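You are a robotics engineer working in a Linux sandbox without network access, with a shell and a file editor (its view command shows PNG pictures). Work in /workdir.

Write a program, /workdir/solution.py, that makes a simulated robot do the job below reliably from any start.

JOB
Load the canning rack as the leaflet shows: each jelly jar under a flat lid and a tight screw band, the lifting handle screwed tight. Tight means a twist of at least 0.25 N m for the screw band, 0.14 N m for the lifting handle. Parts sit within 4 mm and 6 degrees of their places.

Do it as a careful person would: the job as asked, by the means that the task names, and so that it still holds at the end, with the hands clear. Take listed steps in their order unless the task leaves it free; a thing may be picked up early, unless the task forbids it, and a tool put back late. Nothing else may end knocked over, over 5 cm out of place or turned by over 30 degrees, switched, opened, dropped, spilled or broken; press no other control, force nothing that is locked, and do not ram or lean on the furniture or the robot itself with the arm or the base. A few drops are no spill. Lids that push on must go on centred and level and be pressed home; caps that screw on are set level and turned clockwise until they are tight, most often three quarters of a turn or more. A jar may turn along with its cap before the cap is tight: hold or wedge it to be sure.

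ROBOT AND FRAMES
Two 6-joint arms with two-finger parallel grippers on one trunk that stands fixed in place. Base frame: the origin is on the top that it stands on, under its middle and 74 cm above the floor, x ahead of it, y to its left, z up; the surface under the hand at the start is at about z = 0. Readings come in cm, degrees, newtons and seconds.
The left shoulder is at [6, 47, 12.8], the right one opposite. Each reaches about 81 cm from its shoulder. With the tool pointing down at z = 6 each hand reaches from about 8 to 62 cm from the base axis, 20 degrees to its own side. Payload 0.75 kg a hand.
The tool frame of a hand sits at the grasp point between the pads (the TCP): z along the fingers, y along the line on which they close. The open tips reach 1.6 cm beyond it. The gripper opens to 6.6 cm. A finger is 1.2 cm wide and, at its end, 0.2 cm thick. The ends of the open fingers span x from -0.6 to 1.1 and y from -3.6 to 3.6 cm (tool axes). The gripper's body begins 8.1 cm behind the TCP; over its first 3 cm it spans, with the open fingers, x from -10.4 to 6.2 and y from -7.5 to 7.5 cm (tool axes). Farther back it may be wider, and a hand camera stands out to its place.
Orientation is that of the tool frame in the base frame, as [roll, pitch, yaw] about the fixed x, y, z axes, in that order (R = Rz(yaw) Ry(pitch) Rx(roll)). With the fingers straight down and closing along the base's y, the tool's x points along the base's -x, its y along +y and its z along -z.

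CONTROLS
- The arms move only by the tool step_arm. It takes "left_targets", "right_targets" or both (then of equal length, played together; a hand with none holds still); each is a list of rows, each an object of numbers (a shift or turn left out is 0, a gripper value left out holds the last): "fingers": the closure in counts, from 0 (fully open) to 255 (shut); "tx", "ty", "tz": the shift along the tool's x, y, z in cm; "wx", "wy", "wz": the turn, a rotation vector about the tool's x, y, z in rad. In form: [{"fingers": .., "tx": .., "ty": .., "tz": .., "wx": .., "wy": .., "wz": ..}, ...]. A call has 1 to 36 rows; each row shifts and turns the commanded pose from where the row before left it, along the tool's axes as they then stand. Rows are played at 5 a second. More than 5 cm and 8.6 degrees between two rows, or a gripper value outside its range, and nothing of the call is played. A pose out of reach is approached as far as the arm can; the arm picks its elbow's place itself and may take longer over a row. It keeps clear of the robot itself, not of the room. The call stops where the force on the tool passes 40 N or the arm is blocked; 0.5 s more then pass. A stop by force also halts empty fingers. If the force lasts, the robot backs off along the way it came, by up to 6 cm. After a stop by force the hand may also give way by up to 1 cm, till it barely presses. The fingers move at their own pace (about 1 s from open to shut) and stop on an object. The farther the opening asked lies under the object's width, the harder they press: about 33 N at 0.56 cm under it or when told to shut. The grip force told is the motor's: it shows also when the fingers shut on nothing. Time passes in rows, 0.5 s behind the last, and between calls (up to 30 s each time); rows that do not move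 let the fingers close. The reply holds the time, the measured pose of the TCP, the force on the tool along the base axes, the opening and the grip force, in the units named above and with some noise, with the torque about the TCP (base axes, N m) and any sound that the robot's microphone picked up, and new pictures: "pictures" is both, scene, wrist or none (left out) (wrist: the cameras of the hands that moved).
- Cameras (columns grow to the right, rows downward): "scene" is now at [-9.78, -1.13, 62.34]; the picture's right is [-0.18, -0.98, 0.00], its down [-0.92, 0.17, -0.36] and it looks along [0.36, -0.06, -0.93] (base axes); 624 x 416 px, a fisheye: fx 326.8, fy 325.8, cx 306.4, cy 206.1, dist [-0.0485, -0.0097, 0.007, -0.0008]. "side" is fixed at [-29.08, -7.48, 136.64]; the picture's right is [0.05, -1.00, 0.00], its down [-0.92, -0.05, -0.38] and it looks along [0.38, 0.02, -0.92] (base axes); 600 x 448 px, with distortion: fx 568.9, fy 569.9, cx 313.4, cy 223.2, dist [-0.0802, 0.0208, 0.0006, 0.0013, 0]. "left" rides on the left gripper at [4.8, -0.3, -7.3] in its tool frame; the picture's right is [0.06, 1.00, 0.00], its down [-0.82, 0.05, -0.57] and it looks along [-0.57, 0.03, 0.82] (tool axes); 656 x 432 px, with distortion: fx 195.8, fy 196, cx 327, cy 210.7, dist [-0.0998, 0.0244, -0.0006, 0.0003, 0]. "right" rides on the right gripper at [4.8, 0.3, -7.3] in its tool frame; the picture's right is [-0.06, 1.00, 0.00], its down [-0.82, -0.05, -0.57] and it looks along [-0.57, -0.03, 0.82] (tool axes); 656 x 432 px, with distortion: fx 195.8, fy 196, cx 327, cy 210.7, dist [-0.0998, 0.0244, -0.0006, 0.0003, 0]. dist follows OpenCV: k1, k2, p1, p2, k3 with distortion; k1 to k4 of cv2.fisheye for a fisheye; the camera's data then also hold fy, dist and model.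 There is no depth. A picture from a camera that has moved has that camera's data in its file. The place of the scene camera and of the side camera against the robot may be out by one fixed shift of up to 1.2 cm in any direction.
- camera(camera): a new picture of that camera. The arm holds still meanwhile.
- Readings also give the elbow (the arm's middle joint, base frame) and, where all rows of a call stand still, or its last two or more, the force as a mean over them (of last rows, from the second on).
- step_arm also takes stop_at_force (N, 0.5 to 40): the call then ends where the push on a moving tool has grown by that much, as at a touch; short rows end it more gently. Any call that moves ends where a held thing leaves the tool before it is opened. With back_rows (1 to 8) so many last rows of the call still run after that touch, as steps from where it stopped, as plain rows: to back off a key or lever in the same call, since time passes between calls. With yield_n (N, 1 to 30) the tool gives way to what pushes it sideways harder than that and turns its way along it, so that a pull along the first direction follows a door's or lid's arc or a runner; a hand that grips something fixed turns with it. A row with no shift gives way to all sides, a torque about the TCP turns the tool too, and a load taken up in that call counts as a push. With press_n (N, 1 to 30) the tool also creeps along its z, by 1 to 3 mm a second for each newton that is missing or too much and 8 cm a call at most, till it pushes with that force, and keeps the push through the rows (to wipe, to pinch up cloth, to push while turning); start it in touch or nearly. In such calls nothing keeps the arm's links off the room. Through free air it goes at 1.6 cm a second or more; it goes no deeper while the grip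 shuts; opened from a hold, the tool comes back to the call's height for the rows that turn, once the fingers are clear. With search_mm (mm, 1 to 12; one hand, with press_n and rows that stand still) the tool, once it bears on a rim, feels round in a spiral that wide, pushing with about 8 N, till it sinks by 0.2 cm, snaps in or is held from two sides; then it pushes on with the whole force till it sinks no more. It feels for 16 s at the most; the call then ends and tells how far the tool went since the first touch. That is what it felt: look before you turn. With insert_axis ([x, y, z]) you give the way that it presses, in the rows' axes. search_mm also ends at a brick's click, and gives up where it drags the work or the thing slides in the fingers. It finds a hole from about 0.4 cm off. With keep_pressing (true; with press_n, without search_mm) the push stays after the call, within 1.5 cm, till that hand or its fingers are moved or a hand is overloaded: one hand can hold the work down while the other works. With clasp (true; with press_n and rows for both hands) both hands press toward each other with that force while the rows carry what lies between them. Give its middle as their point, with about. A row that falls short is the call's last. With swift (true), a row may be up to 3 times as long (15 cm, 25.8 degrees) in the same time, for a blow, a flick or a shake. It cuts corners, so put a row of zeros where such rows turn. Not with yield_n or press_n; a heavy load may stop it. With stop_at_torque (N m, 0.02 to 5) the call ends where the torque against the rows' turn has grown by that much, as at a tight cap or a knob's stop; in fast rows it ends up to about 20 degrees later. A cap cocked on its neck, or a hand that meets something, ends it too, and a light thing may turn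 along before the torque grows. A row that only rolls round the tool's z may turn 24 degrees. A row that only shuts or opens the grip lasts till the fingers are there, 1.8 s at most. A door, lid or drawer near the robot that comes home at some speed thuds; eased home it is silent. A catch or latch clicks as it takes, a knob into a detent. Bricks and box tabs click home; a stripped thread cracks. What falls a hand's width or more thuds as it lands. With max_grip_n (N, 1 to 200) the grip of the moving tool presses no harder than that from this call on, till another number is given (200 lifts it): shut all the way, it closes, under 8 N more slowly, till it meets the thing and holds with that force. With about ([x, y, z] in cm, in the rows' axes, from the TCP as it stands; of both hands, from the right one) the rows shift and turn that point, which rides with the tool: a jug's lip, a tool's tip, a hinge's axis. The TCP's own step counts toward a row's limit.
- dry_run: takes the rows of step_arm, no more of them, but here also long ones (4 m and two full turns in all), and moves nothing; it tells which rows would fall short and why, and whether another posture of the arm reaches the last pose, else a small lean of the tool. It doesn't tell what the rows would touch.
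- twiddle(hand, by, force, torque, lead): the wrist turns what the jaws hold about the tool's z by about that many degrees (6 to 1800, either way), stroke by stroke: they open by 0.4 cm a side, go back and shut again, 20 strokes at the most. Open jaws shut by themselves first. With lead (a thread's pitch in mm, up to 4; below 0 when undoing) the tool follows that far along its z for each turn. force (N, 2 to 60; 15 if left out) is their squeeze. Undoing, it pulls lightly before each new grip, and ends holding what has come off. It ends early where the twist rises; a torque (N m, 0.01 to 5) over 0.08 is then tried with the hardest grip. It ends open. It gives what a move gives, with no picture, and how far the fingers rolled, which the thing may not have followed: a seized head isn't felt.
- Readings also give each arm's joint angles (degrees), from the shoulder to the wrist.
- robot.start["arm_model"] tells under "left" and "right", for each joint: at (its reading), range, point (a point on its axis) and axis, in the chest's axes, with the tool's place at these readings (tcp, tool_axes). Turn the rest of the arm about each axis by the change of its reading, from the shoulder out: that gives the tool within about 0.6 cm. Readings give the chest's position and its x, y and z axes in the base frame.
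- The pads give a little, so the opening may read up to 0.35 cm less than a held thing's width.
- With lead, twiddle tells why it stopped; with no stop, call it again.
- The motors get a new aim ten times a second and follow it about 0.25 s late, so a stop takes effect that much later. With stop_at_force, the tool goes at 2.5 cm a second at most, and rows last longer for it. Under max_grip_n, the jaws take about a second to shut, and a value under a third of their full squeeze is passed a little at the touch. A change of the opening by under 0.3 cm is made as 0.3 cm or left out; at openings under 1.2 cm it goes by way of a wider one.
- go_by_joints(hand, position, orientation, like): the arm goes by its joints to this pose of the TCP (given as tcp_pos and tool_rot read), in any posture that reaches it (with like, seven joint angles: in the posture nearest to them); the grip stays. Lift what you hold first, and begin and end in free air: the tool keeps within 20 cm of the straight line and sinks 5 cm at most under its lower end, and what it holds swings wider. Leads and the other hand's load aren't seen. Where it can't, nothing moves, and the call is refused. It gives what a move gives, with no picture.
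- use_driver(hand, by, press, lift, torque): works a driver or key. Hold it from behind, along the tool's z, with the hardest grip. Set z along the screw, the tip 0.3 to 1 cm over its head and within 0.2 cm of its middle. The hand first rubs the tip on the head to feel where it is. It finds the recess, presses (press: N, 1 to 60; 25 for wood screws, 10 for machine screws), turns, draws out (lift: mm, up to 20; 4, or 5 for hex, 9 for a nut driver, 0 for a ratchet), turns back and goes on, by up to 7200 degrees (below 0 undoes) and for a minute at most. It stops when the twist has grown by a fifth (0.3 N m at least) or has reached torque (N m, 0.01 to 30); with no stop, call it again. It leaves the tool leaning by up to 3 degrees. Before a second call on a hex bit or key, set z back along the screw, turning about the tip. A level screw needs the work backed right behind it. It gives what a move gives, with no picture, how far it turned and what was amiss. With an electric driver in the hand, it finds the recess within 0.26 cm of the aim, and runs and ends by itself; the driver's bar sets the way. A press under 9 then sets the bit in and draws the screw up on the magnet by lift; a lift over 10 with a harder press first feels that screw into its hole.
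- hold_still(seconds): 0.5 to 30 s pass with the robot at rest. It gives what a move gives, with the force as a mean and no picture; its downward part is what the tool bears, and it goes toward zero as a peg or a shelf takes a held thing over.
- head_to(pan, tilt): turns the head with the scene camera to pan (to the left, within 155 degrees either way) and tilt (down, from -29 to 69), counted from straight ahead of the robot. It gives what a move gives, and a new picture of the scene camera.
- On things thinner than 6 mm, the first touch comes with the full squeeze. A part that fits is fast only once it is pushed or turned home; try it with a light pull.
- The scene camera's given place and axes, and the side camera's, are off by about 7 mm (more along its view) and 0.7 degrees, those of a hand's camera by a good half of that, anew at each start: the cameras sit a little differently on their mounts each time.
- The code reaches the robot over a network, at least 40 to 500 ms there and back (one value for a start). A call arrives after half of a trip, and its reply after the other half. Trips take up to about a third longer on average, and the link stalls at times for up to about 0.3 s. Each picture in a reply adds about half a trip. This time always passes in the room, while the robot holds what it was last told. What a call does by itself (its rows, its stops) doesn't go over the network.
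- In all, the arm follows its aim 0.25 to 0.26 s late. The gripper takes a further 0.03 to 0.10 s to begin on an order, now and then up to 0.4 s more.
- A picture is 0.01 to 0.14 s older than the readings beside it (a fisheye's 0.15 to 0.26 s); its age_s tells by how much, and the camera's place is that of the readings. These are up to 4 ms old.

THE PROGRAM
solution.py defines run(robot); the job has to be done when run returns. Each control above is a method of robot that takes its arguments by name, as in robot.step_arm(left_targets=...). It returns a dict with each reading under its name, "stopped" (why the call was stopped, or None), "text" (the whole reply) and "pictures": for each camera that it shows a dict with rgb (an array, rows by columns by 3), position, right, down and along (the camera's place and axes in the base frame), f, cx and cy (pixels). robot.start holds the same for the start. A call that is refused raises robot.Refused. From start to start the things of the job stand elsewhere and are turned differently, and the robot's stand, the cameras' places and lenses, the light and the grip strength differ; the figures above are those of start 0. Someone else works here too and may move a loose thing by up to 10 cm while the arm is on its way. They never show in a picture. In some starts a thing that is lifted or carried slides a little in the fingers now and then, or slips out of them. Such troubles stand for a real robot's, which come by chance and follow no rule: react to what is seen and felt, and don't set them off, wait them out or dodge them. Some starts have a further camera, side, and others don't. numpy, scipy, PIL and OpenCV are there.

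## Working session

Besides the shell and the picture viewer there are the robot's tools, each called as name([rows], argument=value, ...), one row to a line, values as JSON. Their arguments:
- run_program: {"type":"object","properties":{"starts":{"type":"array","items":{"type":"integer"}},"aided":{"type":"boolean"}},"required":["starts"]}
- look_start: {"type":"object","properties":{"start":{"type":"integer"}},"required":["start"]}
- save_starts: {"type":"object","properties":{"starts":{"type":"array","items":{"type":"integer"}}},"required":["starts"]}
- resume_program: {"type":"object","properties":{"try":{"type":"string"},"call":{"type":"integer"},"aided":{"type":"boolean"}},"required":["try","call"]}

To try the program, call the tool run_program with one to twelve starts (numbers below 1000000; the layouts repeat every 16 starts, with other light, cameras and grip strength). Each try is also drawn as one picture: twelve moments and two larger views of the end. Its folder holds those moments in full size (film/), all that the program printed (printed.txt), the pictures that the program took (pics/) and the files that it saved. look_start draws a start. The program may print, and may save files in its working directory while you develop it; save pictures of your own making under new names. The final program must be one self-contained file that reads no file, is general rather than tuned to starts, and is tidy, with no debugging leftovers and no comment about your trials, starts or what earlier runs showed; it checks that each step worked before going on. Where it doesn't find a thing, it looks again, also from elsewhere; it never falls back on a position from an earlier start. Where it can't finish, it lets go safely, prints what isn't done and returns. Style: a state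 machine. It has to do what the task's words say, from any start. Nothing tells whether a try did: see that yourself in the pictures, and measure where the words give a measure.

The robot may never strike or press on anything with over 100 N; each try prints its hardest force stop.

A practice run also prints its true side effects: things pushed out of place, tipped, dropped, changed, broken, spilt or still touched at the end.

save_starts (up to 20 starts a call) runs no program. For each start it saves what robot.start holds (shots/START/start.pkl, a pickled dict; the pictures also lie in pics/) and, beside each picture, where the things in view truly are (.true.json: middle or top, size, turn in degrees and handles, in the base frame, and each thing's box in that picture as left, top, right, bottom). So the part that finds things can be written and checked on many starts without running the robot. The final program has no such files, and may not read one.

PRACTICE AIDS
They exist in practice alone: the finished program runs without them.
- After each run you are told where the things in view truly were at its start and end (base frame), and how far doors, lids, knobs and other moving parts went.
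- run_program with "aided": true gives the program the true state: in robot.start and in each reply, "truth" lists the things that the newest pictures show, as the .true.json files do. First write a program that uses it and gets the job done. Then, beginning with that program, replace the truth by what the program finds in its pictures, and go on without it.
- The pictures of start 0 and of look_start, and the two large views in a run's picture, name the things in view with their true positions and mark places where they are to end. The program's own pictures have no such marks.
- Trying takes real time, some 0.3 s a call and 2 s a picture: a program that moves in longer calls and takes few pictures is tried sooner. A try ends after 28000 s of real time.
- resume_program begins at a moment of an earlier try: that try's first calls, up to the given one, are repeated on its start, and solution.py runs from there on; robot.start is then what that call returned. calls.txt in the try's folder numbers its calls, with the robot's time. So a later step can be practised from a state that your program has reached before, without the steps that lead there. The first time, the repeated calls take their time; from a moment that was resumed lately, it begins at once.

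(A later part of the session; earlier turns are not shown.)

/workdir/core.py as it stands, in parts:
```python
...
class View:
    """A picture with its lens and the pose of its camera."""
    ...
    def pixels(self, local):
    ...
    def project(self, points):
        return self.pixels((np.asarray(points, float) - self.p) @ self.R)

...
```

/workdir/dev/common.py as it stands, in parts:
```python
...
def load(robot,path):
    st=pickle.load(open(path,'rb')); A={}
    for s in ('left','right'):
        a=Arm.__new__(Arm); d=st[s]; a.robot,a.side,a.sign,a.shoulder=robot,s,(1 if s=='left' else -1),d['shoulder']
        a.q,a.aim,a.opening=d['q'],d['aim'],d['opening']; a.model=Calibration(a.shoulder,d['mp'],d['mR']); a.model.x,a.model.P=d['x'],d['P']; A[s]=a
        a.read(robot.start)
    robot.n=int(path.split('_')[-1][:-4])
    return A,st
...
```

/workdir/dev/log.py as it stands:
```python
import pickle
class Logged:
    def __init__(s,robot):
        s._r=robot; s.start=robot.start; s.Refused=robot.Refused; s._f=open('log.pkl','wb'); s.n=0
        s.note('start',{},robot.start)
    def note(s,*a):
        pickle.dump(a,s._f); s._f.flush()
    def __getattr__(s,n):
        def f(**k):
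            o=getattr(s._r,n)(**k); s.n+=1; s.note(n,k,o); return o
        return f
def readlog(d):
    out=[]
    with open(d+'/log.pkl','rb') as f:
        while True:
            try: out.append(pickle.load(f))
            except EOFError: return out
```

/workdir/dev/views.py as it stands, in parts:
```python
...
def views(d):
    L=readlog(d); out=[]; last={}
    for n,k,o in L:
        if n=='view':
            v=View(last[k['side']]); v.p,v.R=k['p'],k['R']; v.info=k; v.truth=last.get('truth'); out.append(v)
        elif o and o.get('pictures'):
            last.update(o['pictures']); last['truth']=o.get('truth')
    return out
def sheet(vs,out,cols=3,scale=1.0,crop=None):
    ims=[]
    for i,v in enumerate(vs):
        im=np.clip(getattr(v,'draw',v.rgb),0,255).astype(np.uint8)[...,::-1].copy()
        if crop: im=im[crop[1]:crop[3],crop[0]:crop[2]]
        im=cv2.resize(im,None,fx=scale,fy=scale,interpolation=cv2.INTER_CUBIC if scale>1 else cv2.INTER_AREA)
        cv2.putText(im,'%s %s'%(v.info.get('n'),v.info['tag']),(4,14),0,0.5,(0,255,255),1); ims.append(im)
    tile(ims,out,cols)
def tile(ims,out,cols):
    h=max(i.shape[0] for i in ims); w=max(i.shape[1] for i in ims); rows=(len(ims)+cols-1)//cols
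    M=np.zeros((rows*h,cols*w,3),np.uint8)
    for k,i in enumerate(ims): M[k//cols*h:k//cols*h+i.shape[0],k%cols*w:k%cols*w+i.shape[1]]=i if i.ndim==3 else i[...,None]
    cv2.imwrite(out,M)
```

View /workdir/pics/layouts.png

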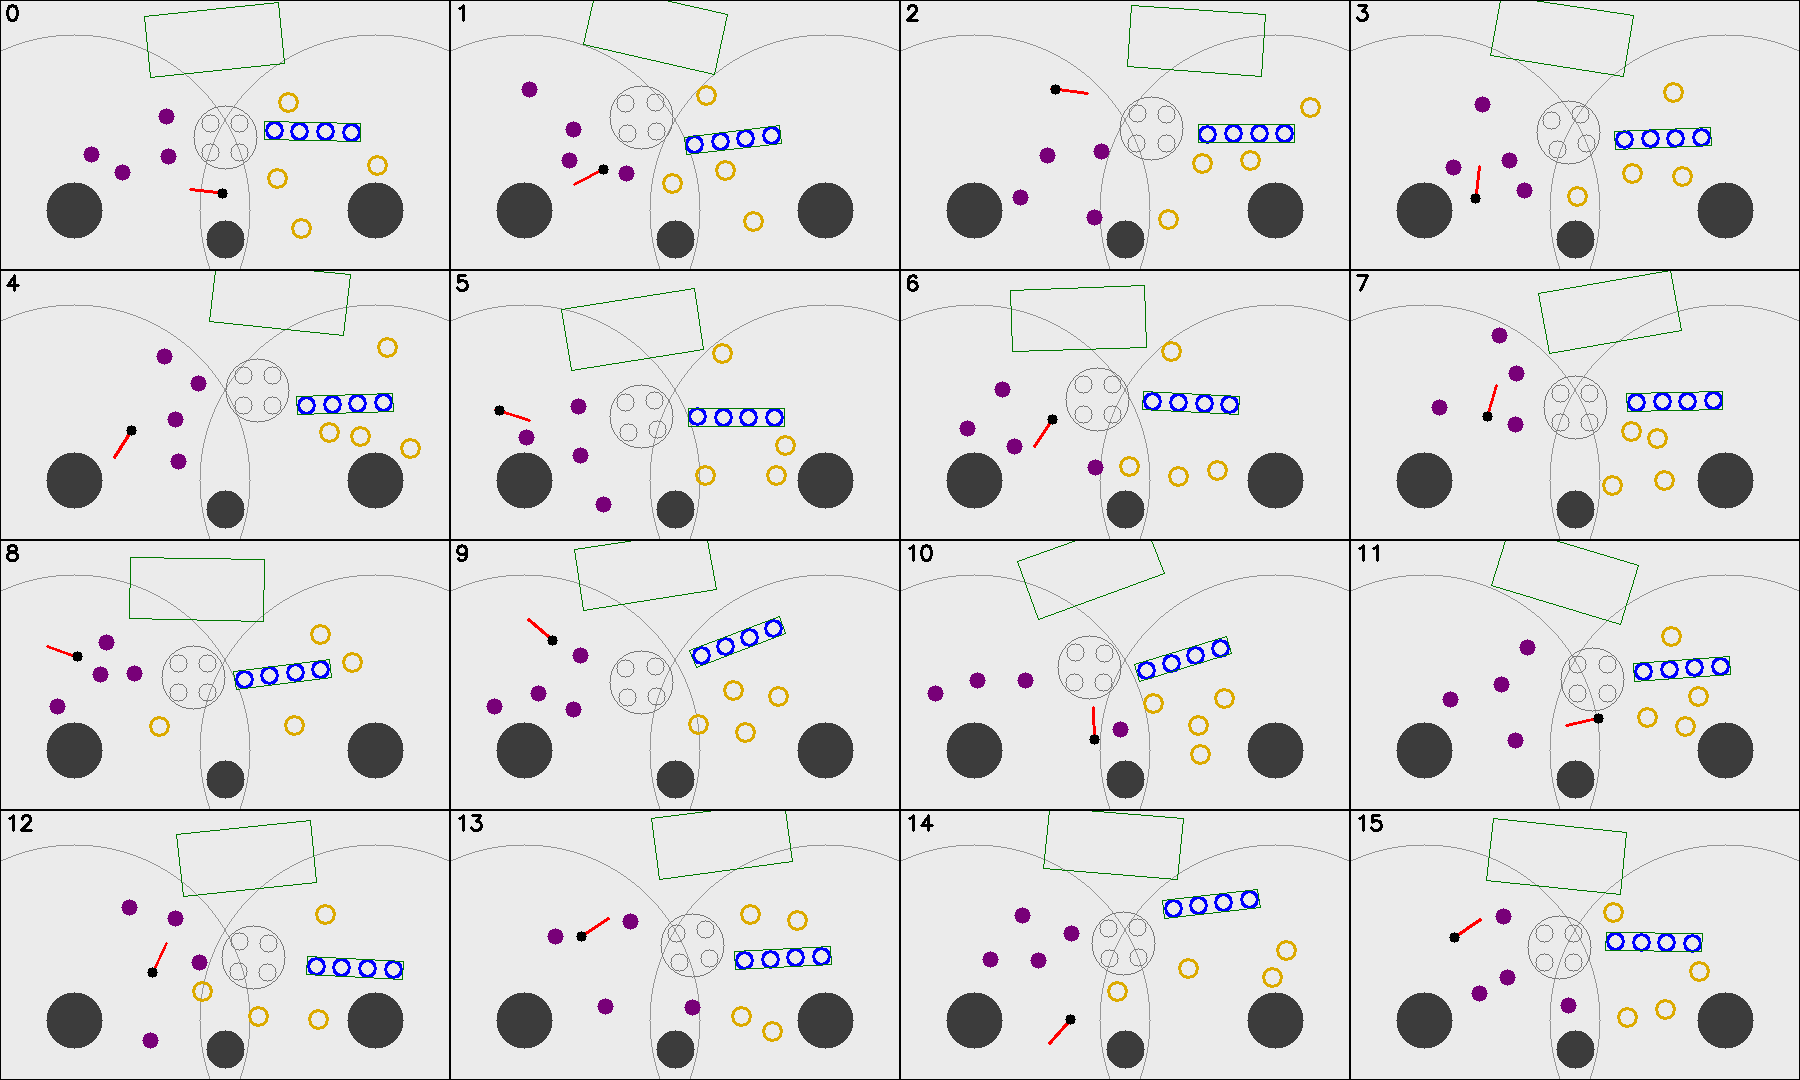

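```bash
cd /workdir; python3 dev/an9.py | head -130
```

```text
13 11   0.90   1.03 -0.21 |   1.73   4.50 -1.71 |   0.97  -0.10  0.43 | -10.52 -10.16 -0.17
14  1   0.00  -0.01 -0.19 |   0.00  -0.05 -1.65 |   0.00   0.09  0.34 |   0.00  -0.04 -0.13
15 19  -2.68  -2.69 -0.19 |  -0.72  -0.59 -1.79 |   0.78   0.46  0.67 |  -0.46  -0.35 -0.24
16  1   0.00  -0.10 -0.08 |   0.00  -0.02 -1.77 |   0.00   0.00  0.66 |   0.00   0.02 -0.25
17 11   0.82   0.96 -0.22 | -28.56 -29.18 -1.15 |  45.29  45.44  0.52 | -27.04 -27.05 -0.25
18  1   0.00  -0.01 -0.22 |   0.00  -0.02 -1.13 |   0.00   0.03  0.49 |   0.00  -0.01 -0.24
19  8   4.69   4.49 -0.01 | -11.11 -11.56 -0.67 |  10.39  10.69  0.19 |   1.76   1.20  0.33
20  2  -0.21   0.02 -0.24 |   1.76  -0.01  1.10 |  -0.99   0.04 -0.84 |  -0.67  -0.37  0.02
21  2  -0.06  -0.10 -0.20 |   0.50   0.28  1.32 |  -0.31  -0.24 -0.91 |   0.64   0.24  0.42
22  1   0.00   0.04 -0.24 |   0.00  -0.01  1.33 |   0.00  -0.02 -0.89 |   0.00  -0.03  0.45
23  3   0.00  -0.01 -0.23 |   2.69   2.93  1.10 |   6.04   4.97  0.18 |  -8.22  -7.69 -0.08
24  1   0.00   0.00 -0.24 |   0.00  -0.01  1.11 |   0.00   0.08  0.10 |   0.00  -0.07 -0.01
25 12   0.01  -0.24  0.01 |   4.46   4.49  1.08 |   4.48   4.21  0.37 |  -8.89  -8.85 -0.05
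26  1   0.00   0.00  0.01 |   0.00  -0.01  1.10 |   0.00   0.07  0.31 |   0.00  -0.05 -0.00
27  2   0.00   0.02 -0.02 |   0.00   0.19  0.91 |   0.00   0.06  0.25 |   0.00  -0.03  0.03
28  5   0.25   0.03  0.20 |  -8.19  -6.23 -1.05 |  -8.32  -7.31 -0.76 |  14.31  13.89  0.45
29  1   0.00   0.00  0.20 |   0.00  -0.05 -1.00 |   0.00  -0.10 -0.66 |   0.00   0.15  0.30
30  8 -10.85 -10.39 -0.25 |  45.60  43.09  1.51 | -68.50 -66.89 -2.27 |  24.35  23.72  0.93
31  3  -0.15  -0.46  0.05 |   0.33   1.15  0.69 |   7.69   5.45 -0.03 |  -7.47  -6.63  0.09
32  2   0.31   0.04  0.31 |  -2.01   0.02 -1.34 |   0.42  -0.01  0.40 |   0.64   1.06 -0.33
33  2   0.15   0.15  0.31 |  -0.50   0.01 -1.85 |   0.02  -0.06  0.48 |  -0.90  -0.54 -0.69
34  2   0.00   0.10  0.21 |   0.00  -0.07 -1.78 |   0.00  -0.06  0.54 |  -0.22  -0.01 -0.90
35  2  -0.00  -0.01  0.22 |   0.00  -0.03 -1.75 |  -0.00  -0.00  0.54 |   0.00  -0.06 -0.84
36  2  -0.01   0.04  0.16 |   0.00   0.02 -1.77 |  -0.00  -0.12  0.65 |   0.00   0.05 -0.89
37  2   0.00  -0.05  0.21 |  -0.00  -0.12 -1.65 |   0.00   0.17  0.48 |   0.00  -0.45 -0.44
38  1   0.00   0.00  0.21 |   0.00   0.00 -1.65 |   0.00   0.00  0.48 |   0.00   0.00 -0.44
39  5  -0.00   0.07  0.14 |   0.33  -0.01 -1.31 |   2.26   1.90  0.83 |  -2.55  -2.53 -0.46
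40  5  -0.31  -0.04 -0.14 |   2.38   0.42  0.64 |   1.20   1.81  0.21 |  -1.48  -1.71 -0.23
41  3  -0.00  -0.00 -0.13 |  -1.51   0.02 -0.89 |   0.42  -0.02  0.65 |  -0.34  -0.04 -0.53
42  3  -0.00  -0.01 -0.13 |  -0.22   0.03 -1.14 |   0.26   0.33  0.58 |  -0.50  -0.67 -0.36
43  3  -0.00  -0.04 -0.08 |  -0.14   0.01 -1.29 |   0.25   0.38  0.45 |  -0.25  -0.45 -0.16
44  3   0.18  -0.01  0.10 |   0.08  -0.04 -1.18 |   0.24   0.07  0.63 |  -0.13  -0.03 -0.27
45  3   0.04   0.00  0.14 |   0.07  -0.03 -1.08 |   0.24   0.05  0.82 |  -0.41  -0.02 -0.66
46  2   0.00   0.04  0.10 |   0.00  -0.08 -1.00 |   0.00   0.12  0.70 |   0.00  -0.09 -0.56
47  1   0.00   0.00  0.10 |   0.00  -0.00 -1.00 |   0.00  -0.01  0.71 |   0.00   0.02 -0.58
48  4  -0.01   0.00  0.09 |  -0.88  -0.34 -1.55 |  -9.81  -8.31 -0.79 |  10.41   9.52  0.31
49  1   0.00   0.02  0.08 |   0.00  -0.12 -1.43 |   0.00  -0.26 -0.53 |   0.00   0.15  0.16
50  8  -0.35  -0.27 -0.00 |  -0.23  -0.30 -1.37 |  -5.45  -5.45 -0.53 |   5.61   5.62  0.15
51  1   0.00   0.00 -0.01 |   0.00   0.13 -1.49 |   0.00  -0.29 -0.24 |   0.00   0.15  0.00
52 15  29.77  29.88 -0.12 | -55.10 -56.30 -0.29 |  77.43  76.96  0.23 | -21.37 -21.56  0.19
221 14 -26.21 -25.91 -0.21 |  12.75  12.53  1.27 | -15.04 -14.07 -0.75 |   1.65   1.80  0.21
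222 12 -14.87 -15.02 -0.05 |  13.78  14.17  0.88 | -10.59 -10.89 -0.45 |  -3.91  -3.53 -0.17
223  1   0.00  -0.04 -0.01 |   0.00   0.01  0.87 |   0.00  -0.03 -0.42 |   0.00  -0.04 -0.13
224 13  -2.78  -2.72 -0.07 |  24.20  24.50  0.57 | -33.16 -33.44 -0.14 |  29.23  29.20 -0.10
225  2  -0.03  -0.15  0.06 |  -1.78  -0.05 -1.16 |   1.07   0.41  0.52 |  -0.82  -0.67 -0.25
226  2   0.22   0.00  0.28 |  -0.50  -0.19 -1.47 |   0.29   0.66  0.15 |   0.64  -0.06  0.45
227  2   0.12   0.09  0.31 |   0.00   0.02 -1.49 |  -1.13  -0.78 -0.21 |   0.15   0.79 -0.19
228  1   0.00   0.03  0.29 |   0.00  -0.07 -1.42 |   0.00   0.03 -0.24 |   0.00  -0.06 -0.13
229  2   0.00   0.01  0.27 |   0.00  -0.05 -1.37 |   0.00  -0.05 -0.19 |   0.00   0.00 -0.13
230  3   0.34   0.45  0.16 |  -1.52  -1.45 -1.44 |  12.77  12.34  0.24 | -11.20 -10.99 -0.34
231  2  -0.31  -0.05 -0.10 |  -0.25  -0.43 -1.26 |   0.00   0.31 -0.06 |  -0.00  -0.39  0.05
232  2  -0.07  -0.10 -0.07 |   2.10  -0.02  0.87 |  -0.85   0.02 -0.94 |   0.65   0.10  0.60
233  1   0.00  -0.12  0.05 |   0.00   0.03  0.84 |   0.00  -0.15 -0.79 |   0.00   0.12  0.49
234  9   0.48   0.37  0.16 |   0.18   0.34  0.68 |   6.45   4.92  0.74 |  -6.32  -5.58 -0.26
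235  1   0.00   0.02  0.14 |   0.00   0.07  0.62 |   0.00  -0.04  0.77 |   0.00   0.08 -0.33
236  2   0.00   0.08  0.06 |   0.00  -0.05  0.66 |   0.00   0.22  0.55 |   0.00  -0.26 -0.07
237  1   0.00   0.00  0.06 |   0.00   0.00  0.66 |   0.00   0.00  0.55 |   0.00   0.00 -0.07
238  6  -0.17  -0.17  0.06 |  -6.77  -4.68 -1.43 |  -7.86  -6.28 -1.03 |  12.70  11.94  0.69
239  1   0.00   0.02  0.04 |   0.00  -0.02 -1.41 |   0.00  -0.13 -0.90 |   0.00   0.04  0.64
241  6  17.42  17.17  0.28 | -32.63 -33.21 -0.83 |  30.88  30.34 -0.37 | -18.13 -17.89  0.40
242 20  41.60  41.77  0.11 |  -2.69  -2.66 -0.86 |  35.44  34.73  0.35 |  -7.82  -6.68 -0.74
243  7  -0.05   0.02  0.04 |  14.55  13.02  0.67 |   4.14   4.25  0.23 |  -3.17  -3.06 -0.85
244  2  -0.23  -0.21  0.02 |  -1.60   0.02 -0.94 |  -1.02  -0.26 -0.53 |  -0.20  -0.21 -0.84
245  2   0.20  -0.01  0.23 |  -0.07  -0.31 -0.70 |   0.84   0.14  0.17 |  -0.00  -0.46 -0.39
246  2   0.15   0.25  0.13 |   1.65   0.14  0.81 |   0.01  -0.11  0.29 |   0.90   0.99 -0.47
247  2  -0.35  -0.14 -0.08 |   0.11   0.07  0.85 |   0.08   0.22  0.15 |  -0.74  -0.49 -0.72
248  1   0.00  -0.04 -0.04 |   0.00   0.10  0.75 |   0.00  -0.02  0.17 |   0.00   0.03 -0.75
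250  4   0.20  -0.01  0.17 |   1.74   1.44  1.05 |   0.08   0.08  0.17 |  -0.37  -0.44 -0.68
251  4   0.11   0.03  0.24 |   1.11   1.32  0.84 |   0.09   0.04  0.22 |  -0.08  -0.16 -0.60
252  3   0.04   0.06  0.23 |   0.21   0.18  0.86 |   0.00   0.05  0.17 |   0.00  -0.06 -0.54
253  3  -0.01   0.11  0.11 |   0.44   0.42  0.89 |   0.00  -0.04  0.21 |  -0.00   0.07 -0.61
255  2   0.00  -0.02  0.12 |   0.00   0.08  0.80 |   0.00   0.04  0.17 |   0.00  -0.03 -0.58
256  1   0.00   0.02  0.10 |   0.00   0.00  0.80 |   0.00   0.00  0.17 |   0.00   0.02 -0.60
258  7  11.83  11.72  0.21 |  -6.25  -4.35 -1.09 |  -1.30  -0.54 -0.60 |   7.78   7.44 -0.26
259  7   0.02   0.30 -0.07 | -16.13 -16.23 -0.99 |  -6.47  -6.21 -0.86 |   6.91   6.84 -0.20
260  2   0.00  -0.02 -0.05 |   0.00   0.03 -1.02 |   0.00  -0.15 -0.71 |   0.00   0.10 -0.30
262 26 -46.16 -46.13 -0.07 |  -1.91  -2.39 -0.54 | -25.93 -25.88 -0.76 |  -0.15  -0.56  0.12
264 14   0.95   0.63  0.25 |  10.37   8.88  0.96 |  -2.09  -2.39 -0.47 |  -6.56  -6.32 -0.13
265  2   0.14   0.23  0.16 |  -1.65  -0.05 -0.65 |   0.92   0.02  0.44 |  -0.16  -0.08 -0.21
266  2  -0.35  -0.03 -0.16 |  -0.12  -0.02 -0.75 |   0.28   0.02  0.70 |  -0.08  -0.01 -0.28
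267  2  -0.03   0.00 -0.19 |  -0.10  -0.04 -0.81 |   0.03   0.07  0.67 |  -0.06  -0.03 -0.31
268  2  -0.04  -0.10 -0.13 |  -0.06  -0.02 -0.85 |  -0.00   0.04  0.62 |   0.00  -0.02 -0.29
269  1   0.00  -0.01 -0.11 |   0.00  -0.01 -0.84 |   0.00   0.01  0.61 |   0.00  -0.00 -0.29
270 14  -0.37  -0.21 -0.26 |   2.38   0.56  0.98 |  -1.74  -0.88 -0.25 |   1.00   0.92 -0.22
271  2  -0.15  -0.12 -0.29 |  -1.60  -0.05 -0.57 |   0.84   0.12  0.47 |  -0.84  -0.64 -0.41
272  2   0.02  -0.16 -0.12 |  -0.05   0.00 -0.62 |   0.31   0.08  0.70 |  -0.06  -0.28 -0.19
273  2   0.32   0.27 -0.07 |  -0.05  -0.10 -0.57 |   0.00   0.35  0.35 |   0.90   0.72 -0.01
274  2  -0.19  -0.02 -0.25 |   1.69   0.08  1.04 |  -1.14  -0.36 -0.44 |  -0.64  -0.20 -0.44
275  2  -0.13  -0.10 -0.28 |  -1.60  -0.01 -0.55 |   0.84  -0.00  0.40 |  -0.26  -0.59 -0.11
276  2   0.01  -0.05 -0.22 |  -0.00   0.00 -0.55 |   0.23   0.13  0.50 |   0.90   1.06 -0.28
277  1   0.00  -0.01 -0.22 |   0.00  -0.03 -0.52 |   0.00   0.02  0.48 |   0.00   0.01 -0.29
278 13   0.05  -0.03 -0.14 |   4.35   2.83  1.00 |   6.69   6.61  0.56 | -10.26 -10.26 -0.30
279  1   0.00   0.00 -0.14 |   0.00  -0.02  1.02 |   0.00   0.08  0.48 |   0.00  -0.07 -0.23
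280  2   0.00  -0.12 -0.03 |   0.00   0.07  0.95 |   0.00  -0.01  0.49 |   0.00  -0.05 -0.18
281  1   0.00   0.00 -0.03 |   0.00   0.00  0.95 |   0.00   0.00  0.49 |   0.00   0.00 -0.18
283  7   0.22   0.05  0.14 |  -5.48  -3.75 -0.78 | -14.16 -12.90 -0.77 |  17.78  17.26  0.34
284  1   0.00   0.01  0.13 |   0.00  -0.07 -0.71 |   0.00  -0.07 -0.70 |   0.00   0.04  0.30
285 23   0.90   1.08 -0.06 |  11.05   9.22  1.12 |  -6.11  -6.12 -0.69 |  -4.18  -3.78 -0.09
286  5  -5.96  -5.77 -0.25 |  26.77  27.06  0.83 | -40.32 -40.39 -0.62 |  14.34  14.11  0.14
287  1   0.00   0.01 -0.25 |   0.00   0.19  0.64 |   0.00  -0.40 -0.21 |   0.00   0.02  0.12
288  2  -0.20  -0.25 -0.20 |  -2.10  -0.03 -1.43 |   4.16   3.09  0.86 |  -3.76  -3.16 -0.48
289  2   0.33   0.10  0.02 |  -0.50   0.05 -1.98 |   0.56   0.27  1.14 |  -0.33  -0.11 -0.70
290  2  -0.20   0.01 -0.19 |   0.00  -0.05 -1.93 |   0.00   0.09  1.05 |  -0.03  -0.04 -0.69
291  2  -0.06  -0.02 -0.22 |   0.00   0.00 -1.93 |   0.00  -0.04  1.10 |  -0.00   0.04 -0.73
292  2  -0.04  -0.00 -0.26 |   0.00  -0.14 -1.79 |   0.00   0.23  0.87 |  -0.00  -0.18 -0.55
293  2  -0.04  -0.04 -0.26 |   0.00  -0.04 -1.75 |   0.00   0.02  0.85 |  -0.00   0.03 -0.58
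294  2   0.00  -0.01 -0.25 |   0.00  -0.01 -1.74 |   0.00  -0.00  0.85 |   0.00   0.01 -0.59
295  1   0.00  -0.01 -0.24 |   0.00  -0.01 -1.73 |   0.00  -0.00  0.85 |   0.00   0.01 -0.60
```

```bash
cd /workdir; df -h . | tail -1; ls runs/007_start0 runs/007_start0/pics | head -40; python3 - <<'E'
import sys; sys.path.insert(0,'dev')
from views import *
V=views('runs/007_start0'); print([(i,v.info['tag']) for i,v in enumerate(V)])
sheet([V[i] for i in (0,1,3,4,6,8,9,12,13,17,18,21,24,25,26)],'pics/t.png',cols=4,scale=0.75)
E
```

```text
/dev/vda        252G  2.2G   79G   3% /
runs/007_start0:
calls.txt
film
film.png
log.pkl
pics
printed.txt
solution.py
state_119.pkl
state_78.pkl

runs/007_start0/pics:
000_left.json
000_left.png
000_right.json
000_right.png
000_scene.json
000_scene.png
000_side.json
000_side.png
004_right.json
004_right.png
006_right.json
006_right.png
009_right.json
009_right.png
011_right.json
011_right.png
015_left.json
015_left.png
018_left.json
018_left.png
021_left.json
021_left.png
023_left.json
023_left.png
028_left.json
028_left.png
030_left.json
030_left.png
[(0, 'jar'), (1, 'jar'), (2, 'jar low'), (3, 'jar held'), (4, 'jar over cup'), (5, 'jar placed'), (6, 'jar in cup'), (7, 'jar in cup'), (8, 'lid'), (9, 'lid'), (10, 'lid low'), (11, 'lid gripped'), (12, 'lid held'), (13, 'lid high'), (14, 'lid over jar'), (15, 'lid down'), (16, 'lid placed'), (17, 'lid on jar'), (18, 'band'), (19, 'band'), (20, 'band'), (21, 'band'), (22, 'band low'), (23, 'band gripped'), (24, 'band held'), (25, 'band high'), (26, 'band over jar')]
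```

View /workdir/pics/t.png

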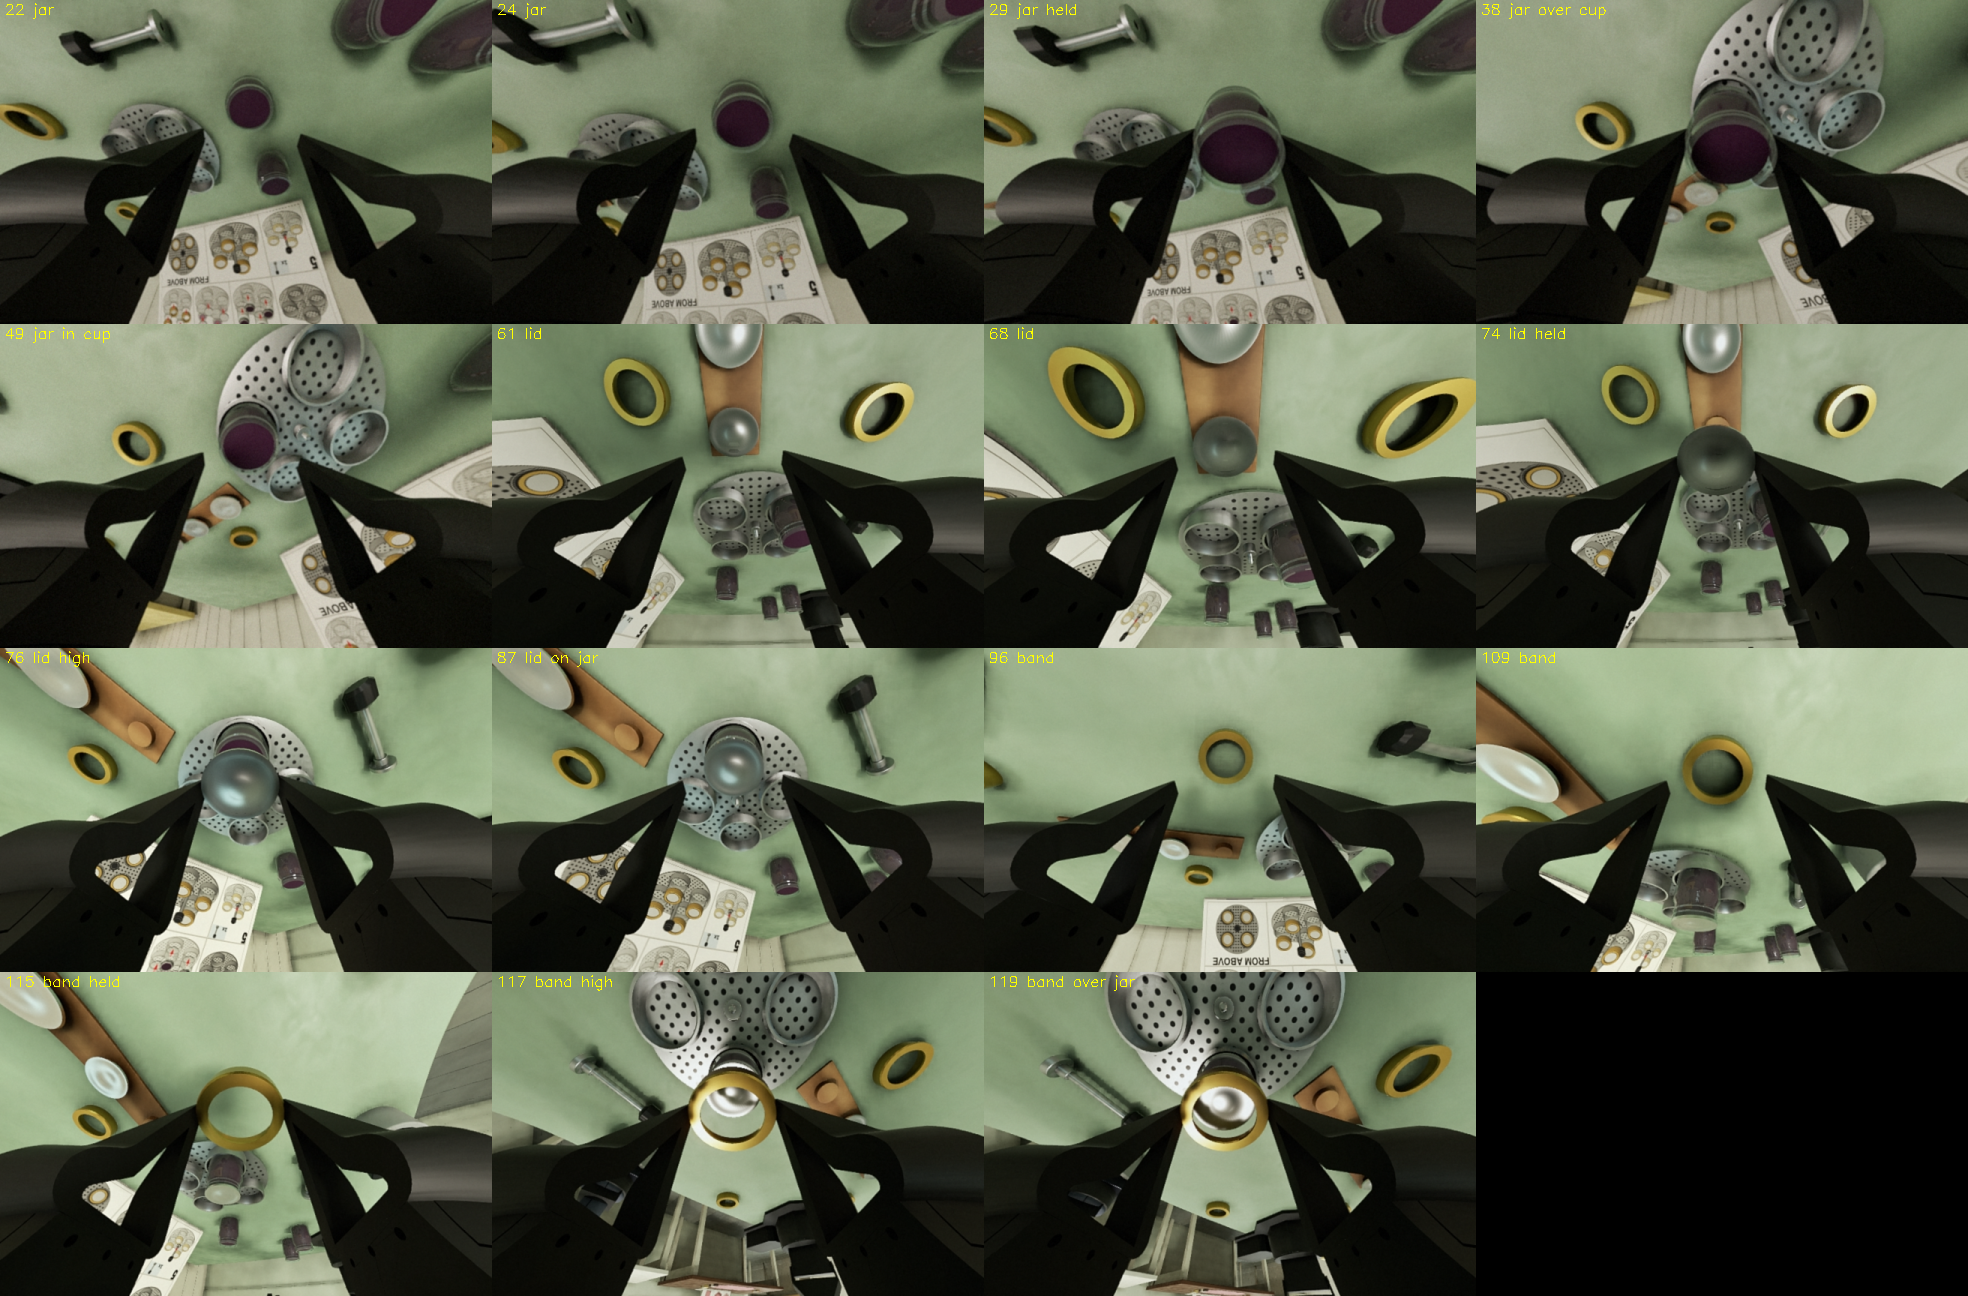

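```bash
cd /workdir; python3 - <<'E'
import sys,json,glob; sys.path.insert(0,'dev')
from views import *
import pickle
ims=[]
def draw(v,cyls):
    im=np.clip(v.rgb*1.6,0,255).astype(np.uint8)[...,::-1].copy(); k=2
    im=cv2.resize(im,None,fx=k,fy=k,interpolation=cv2.INTER_CUBIC)
    a=np.linspace(0,2*np.pi,50)
    for x,y,r,z in cyls:
        P=np.c_[x+r*np.cos(a),y+r*np.sin(a),np.full(50,z)]
        if (((P-v.p)@v.R)[:,2]>1).all():
            cv2.polylines(im,[((v.project(P)+.5)*k).astype(np.int32)],True,(0,255,255),1)
    return im
C=[(-3,0,6,0),(-3,0,3,5),(-3,0,3,15),(-3,0,3,25),(-3,0,3,35),(6,47,10,0),(6,-47,10,0),(6,47,7,13),(6,-47,7,13)]
st=pickle.load(open('shots/0/start.pkl','rb'))
ims+=[draw(View(st['pictures'][c]),C) for c in ('scene','side')]
cands=[]
for r in ('007','010','011','012'):
    for v in views(f'runs/{r}_start0'):
        l=(np.array([-3,0,10])-v.p)@v.R
        if l[2]>0:
            uv=v.pixels(l)
            if 50<uv[0]<600 and 20<uv[1]<400: cands.append(v); print(r,v.info['tag'],uv,v.p)
ims+=[draw(v,C) for v in (cands[0],cands[-1])]
tile(ims,'pics/t.png',2)
im=cv2.imread('pics/t.png'); cv2.imwrite('pics/t.png',cv2.resize(im,None,fx=.75,fy=.75,interpolation=cv2.INTER_AREA))
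E
```

```text
007 band [332.51 379.62] [ 19.08 -19.92  16.55]
007 band high [133.72 313.07] [27.75 -1.59 19.87]
007 band over jar [113.01 333.39] [27.81 -1.73 17.77]
011 holder high [532.92 114.09] [ 23.48 -26.03  15.47]
011 holder mid [565.02 187.36] [ 23.49 -20.88   6.39]
011 holder low [583.45 219.93] [ 23.54 -18.97   3.34]
012 handle held [ 65.86 284.59] [11.24  5.61 18.56]
012 upright [216.03 170.1 ] [26.47 26.23  6.8 ]
012 stood [215.29 180.66] [26.63 26.3   5.09]
```

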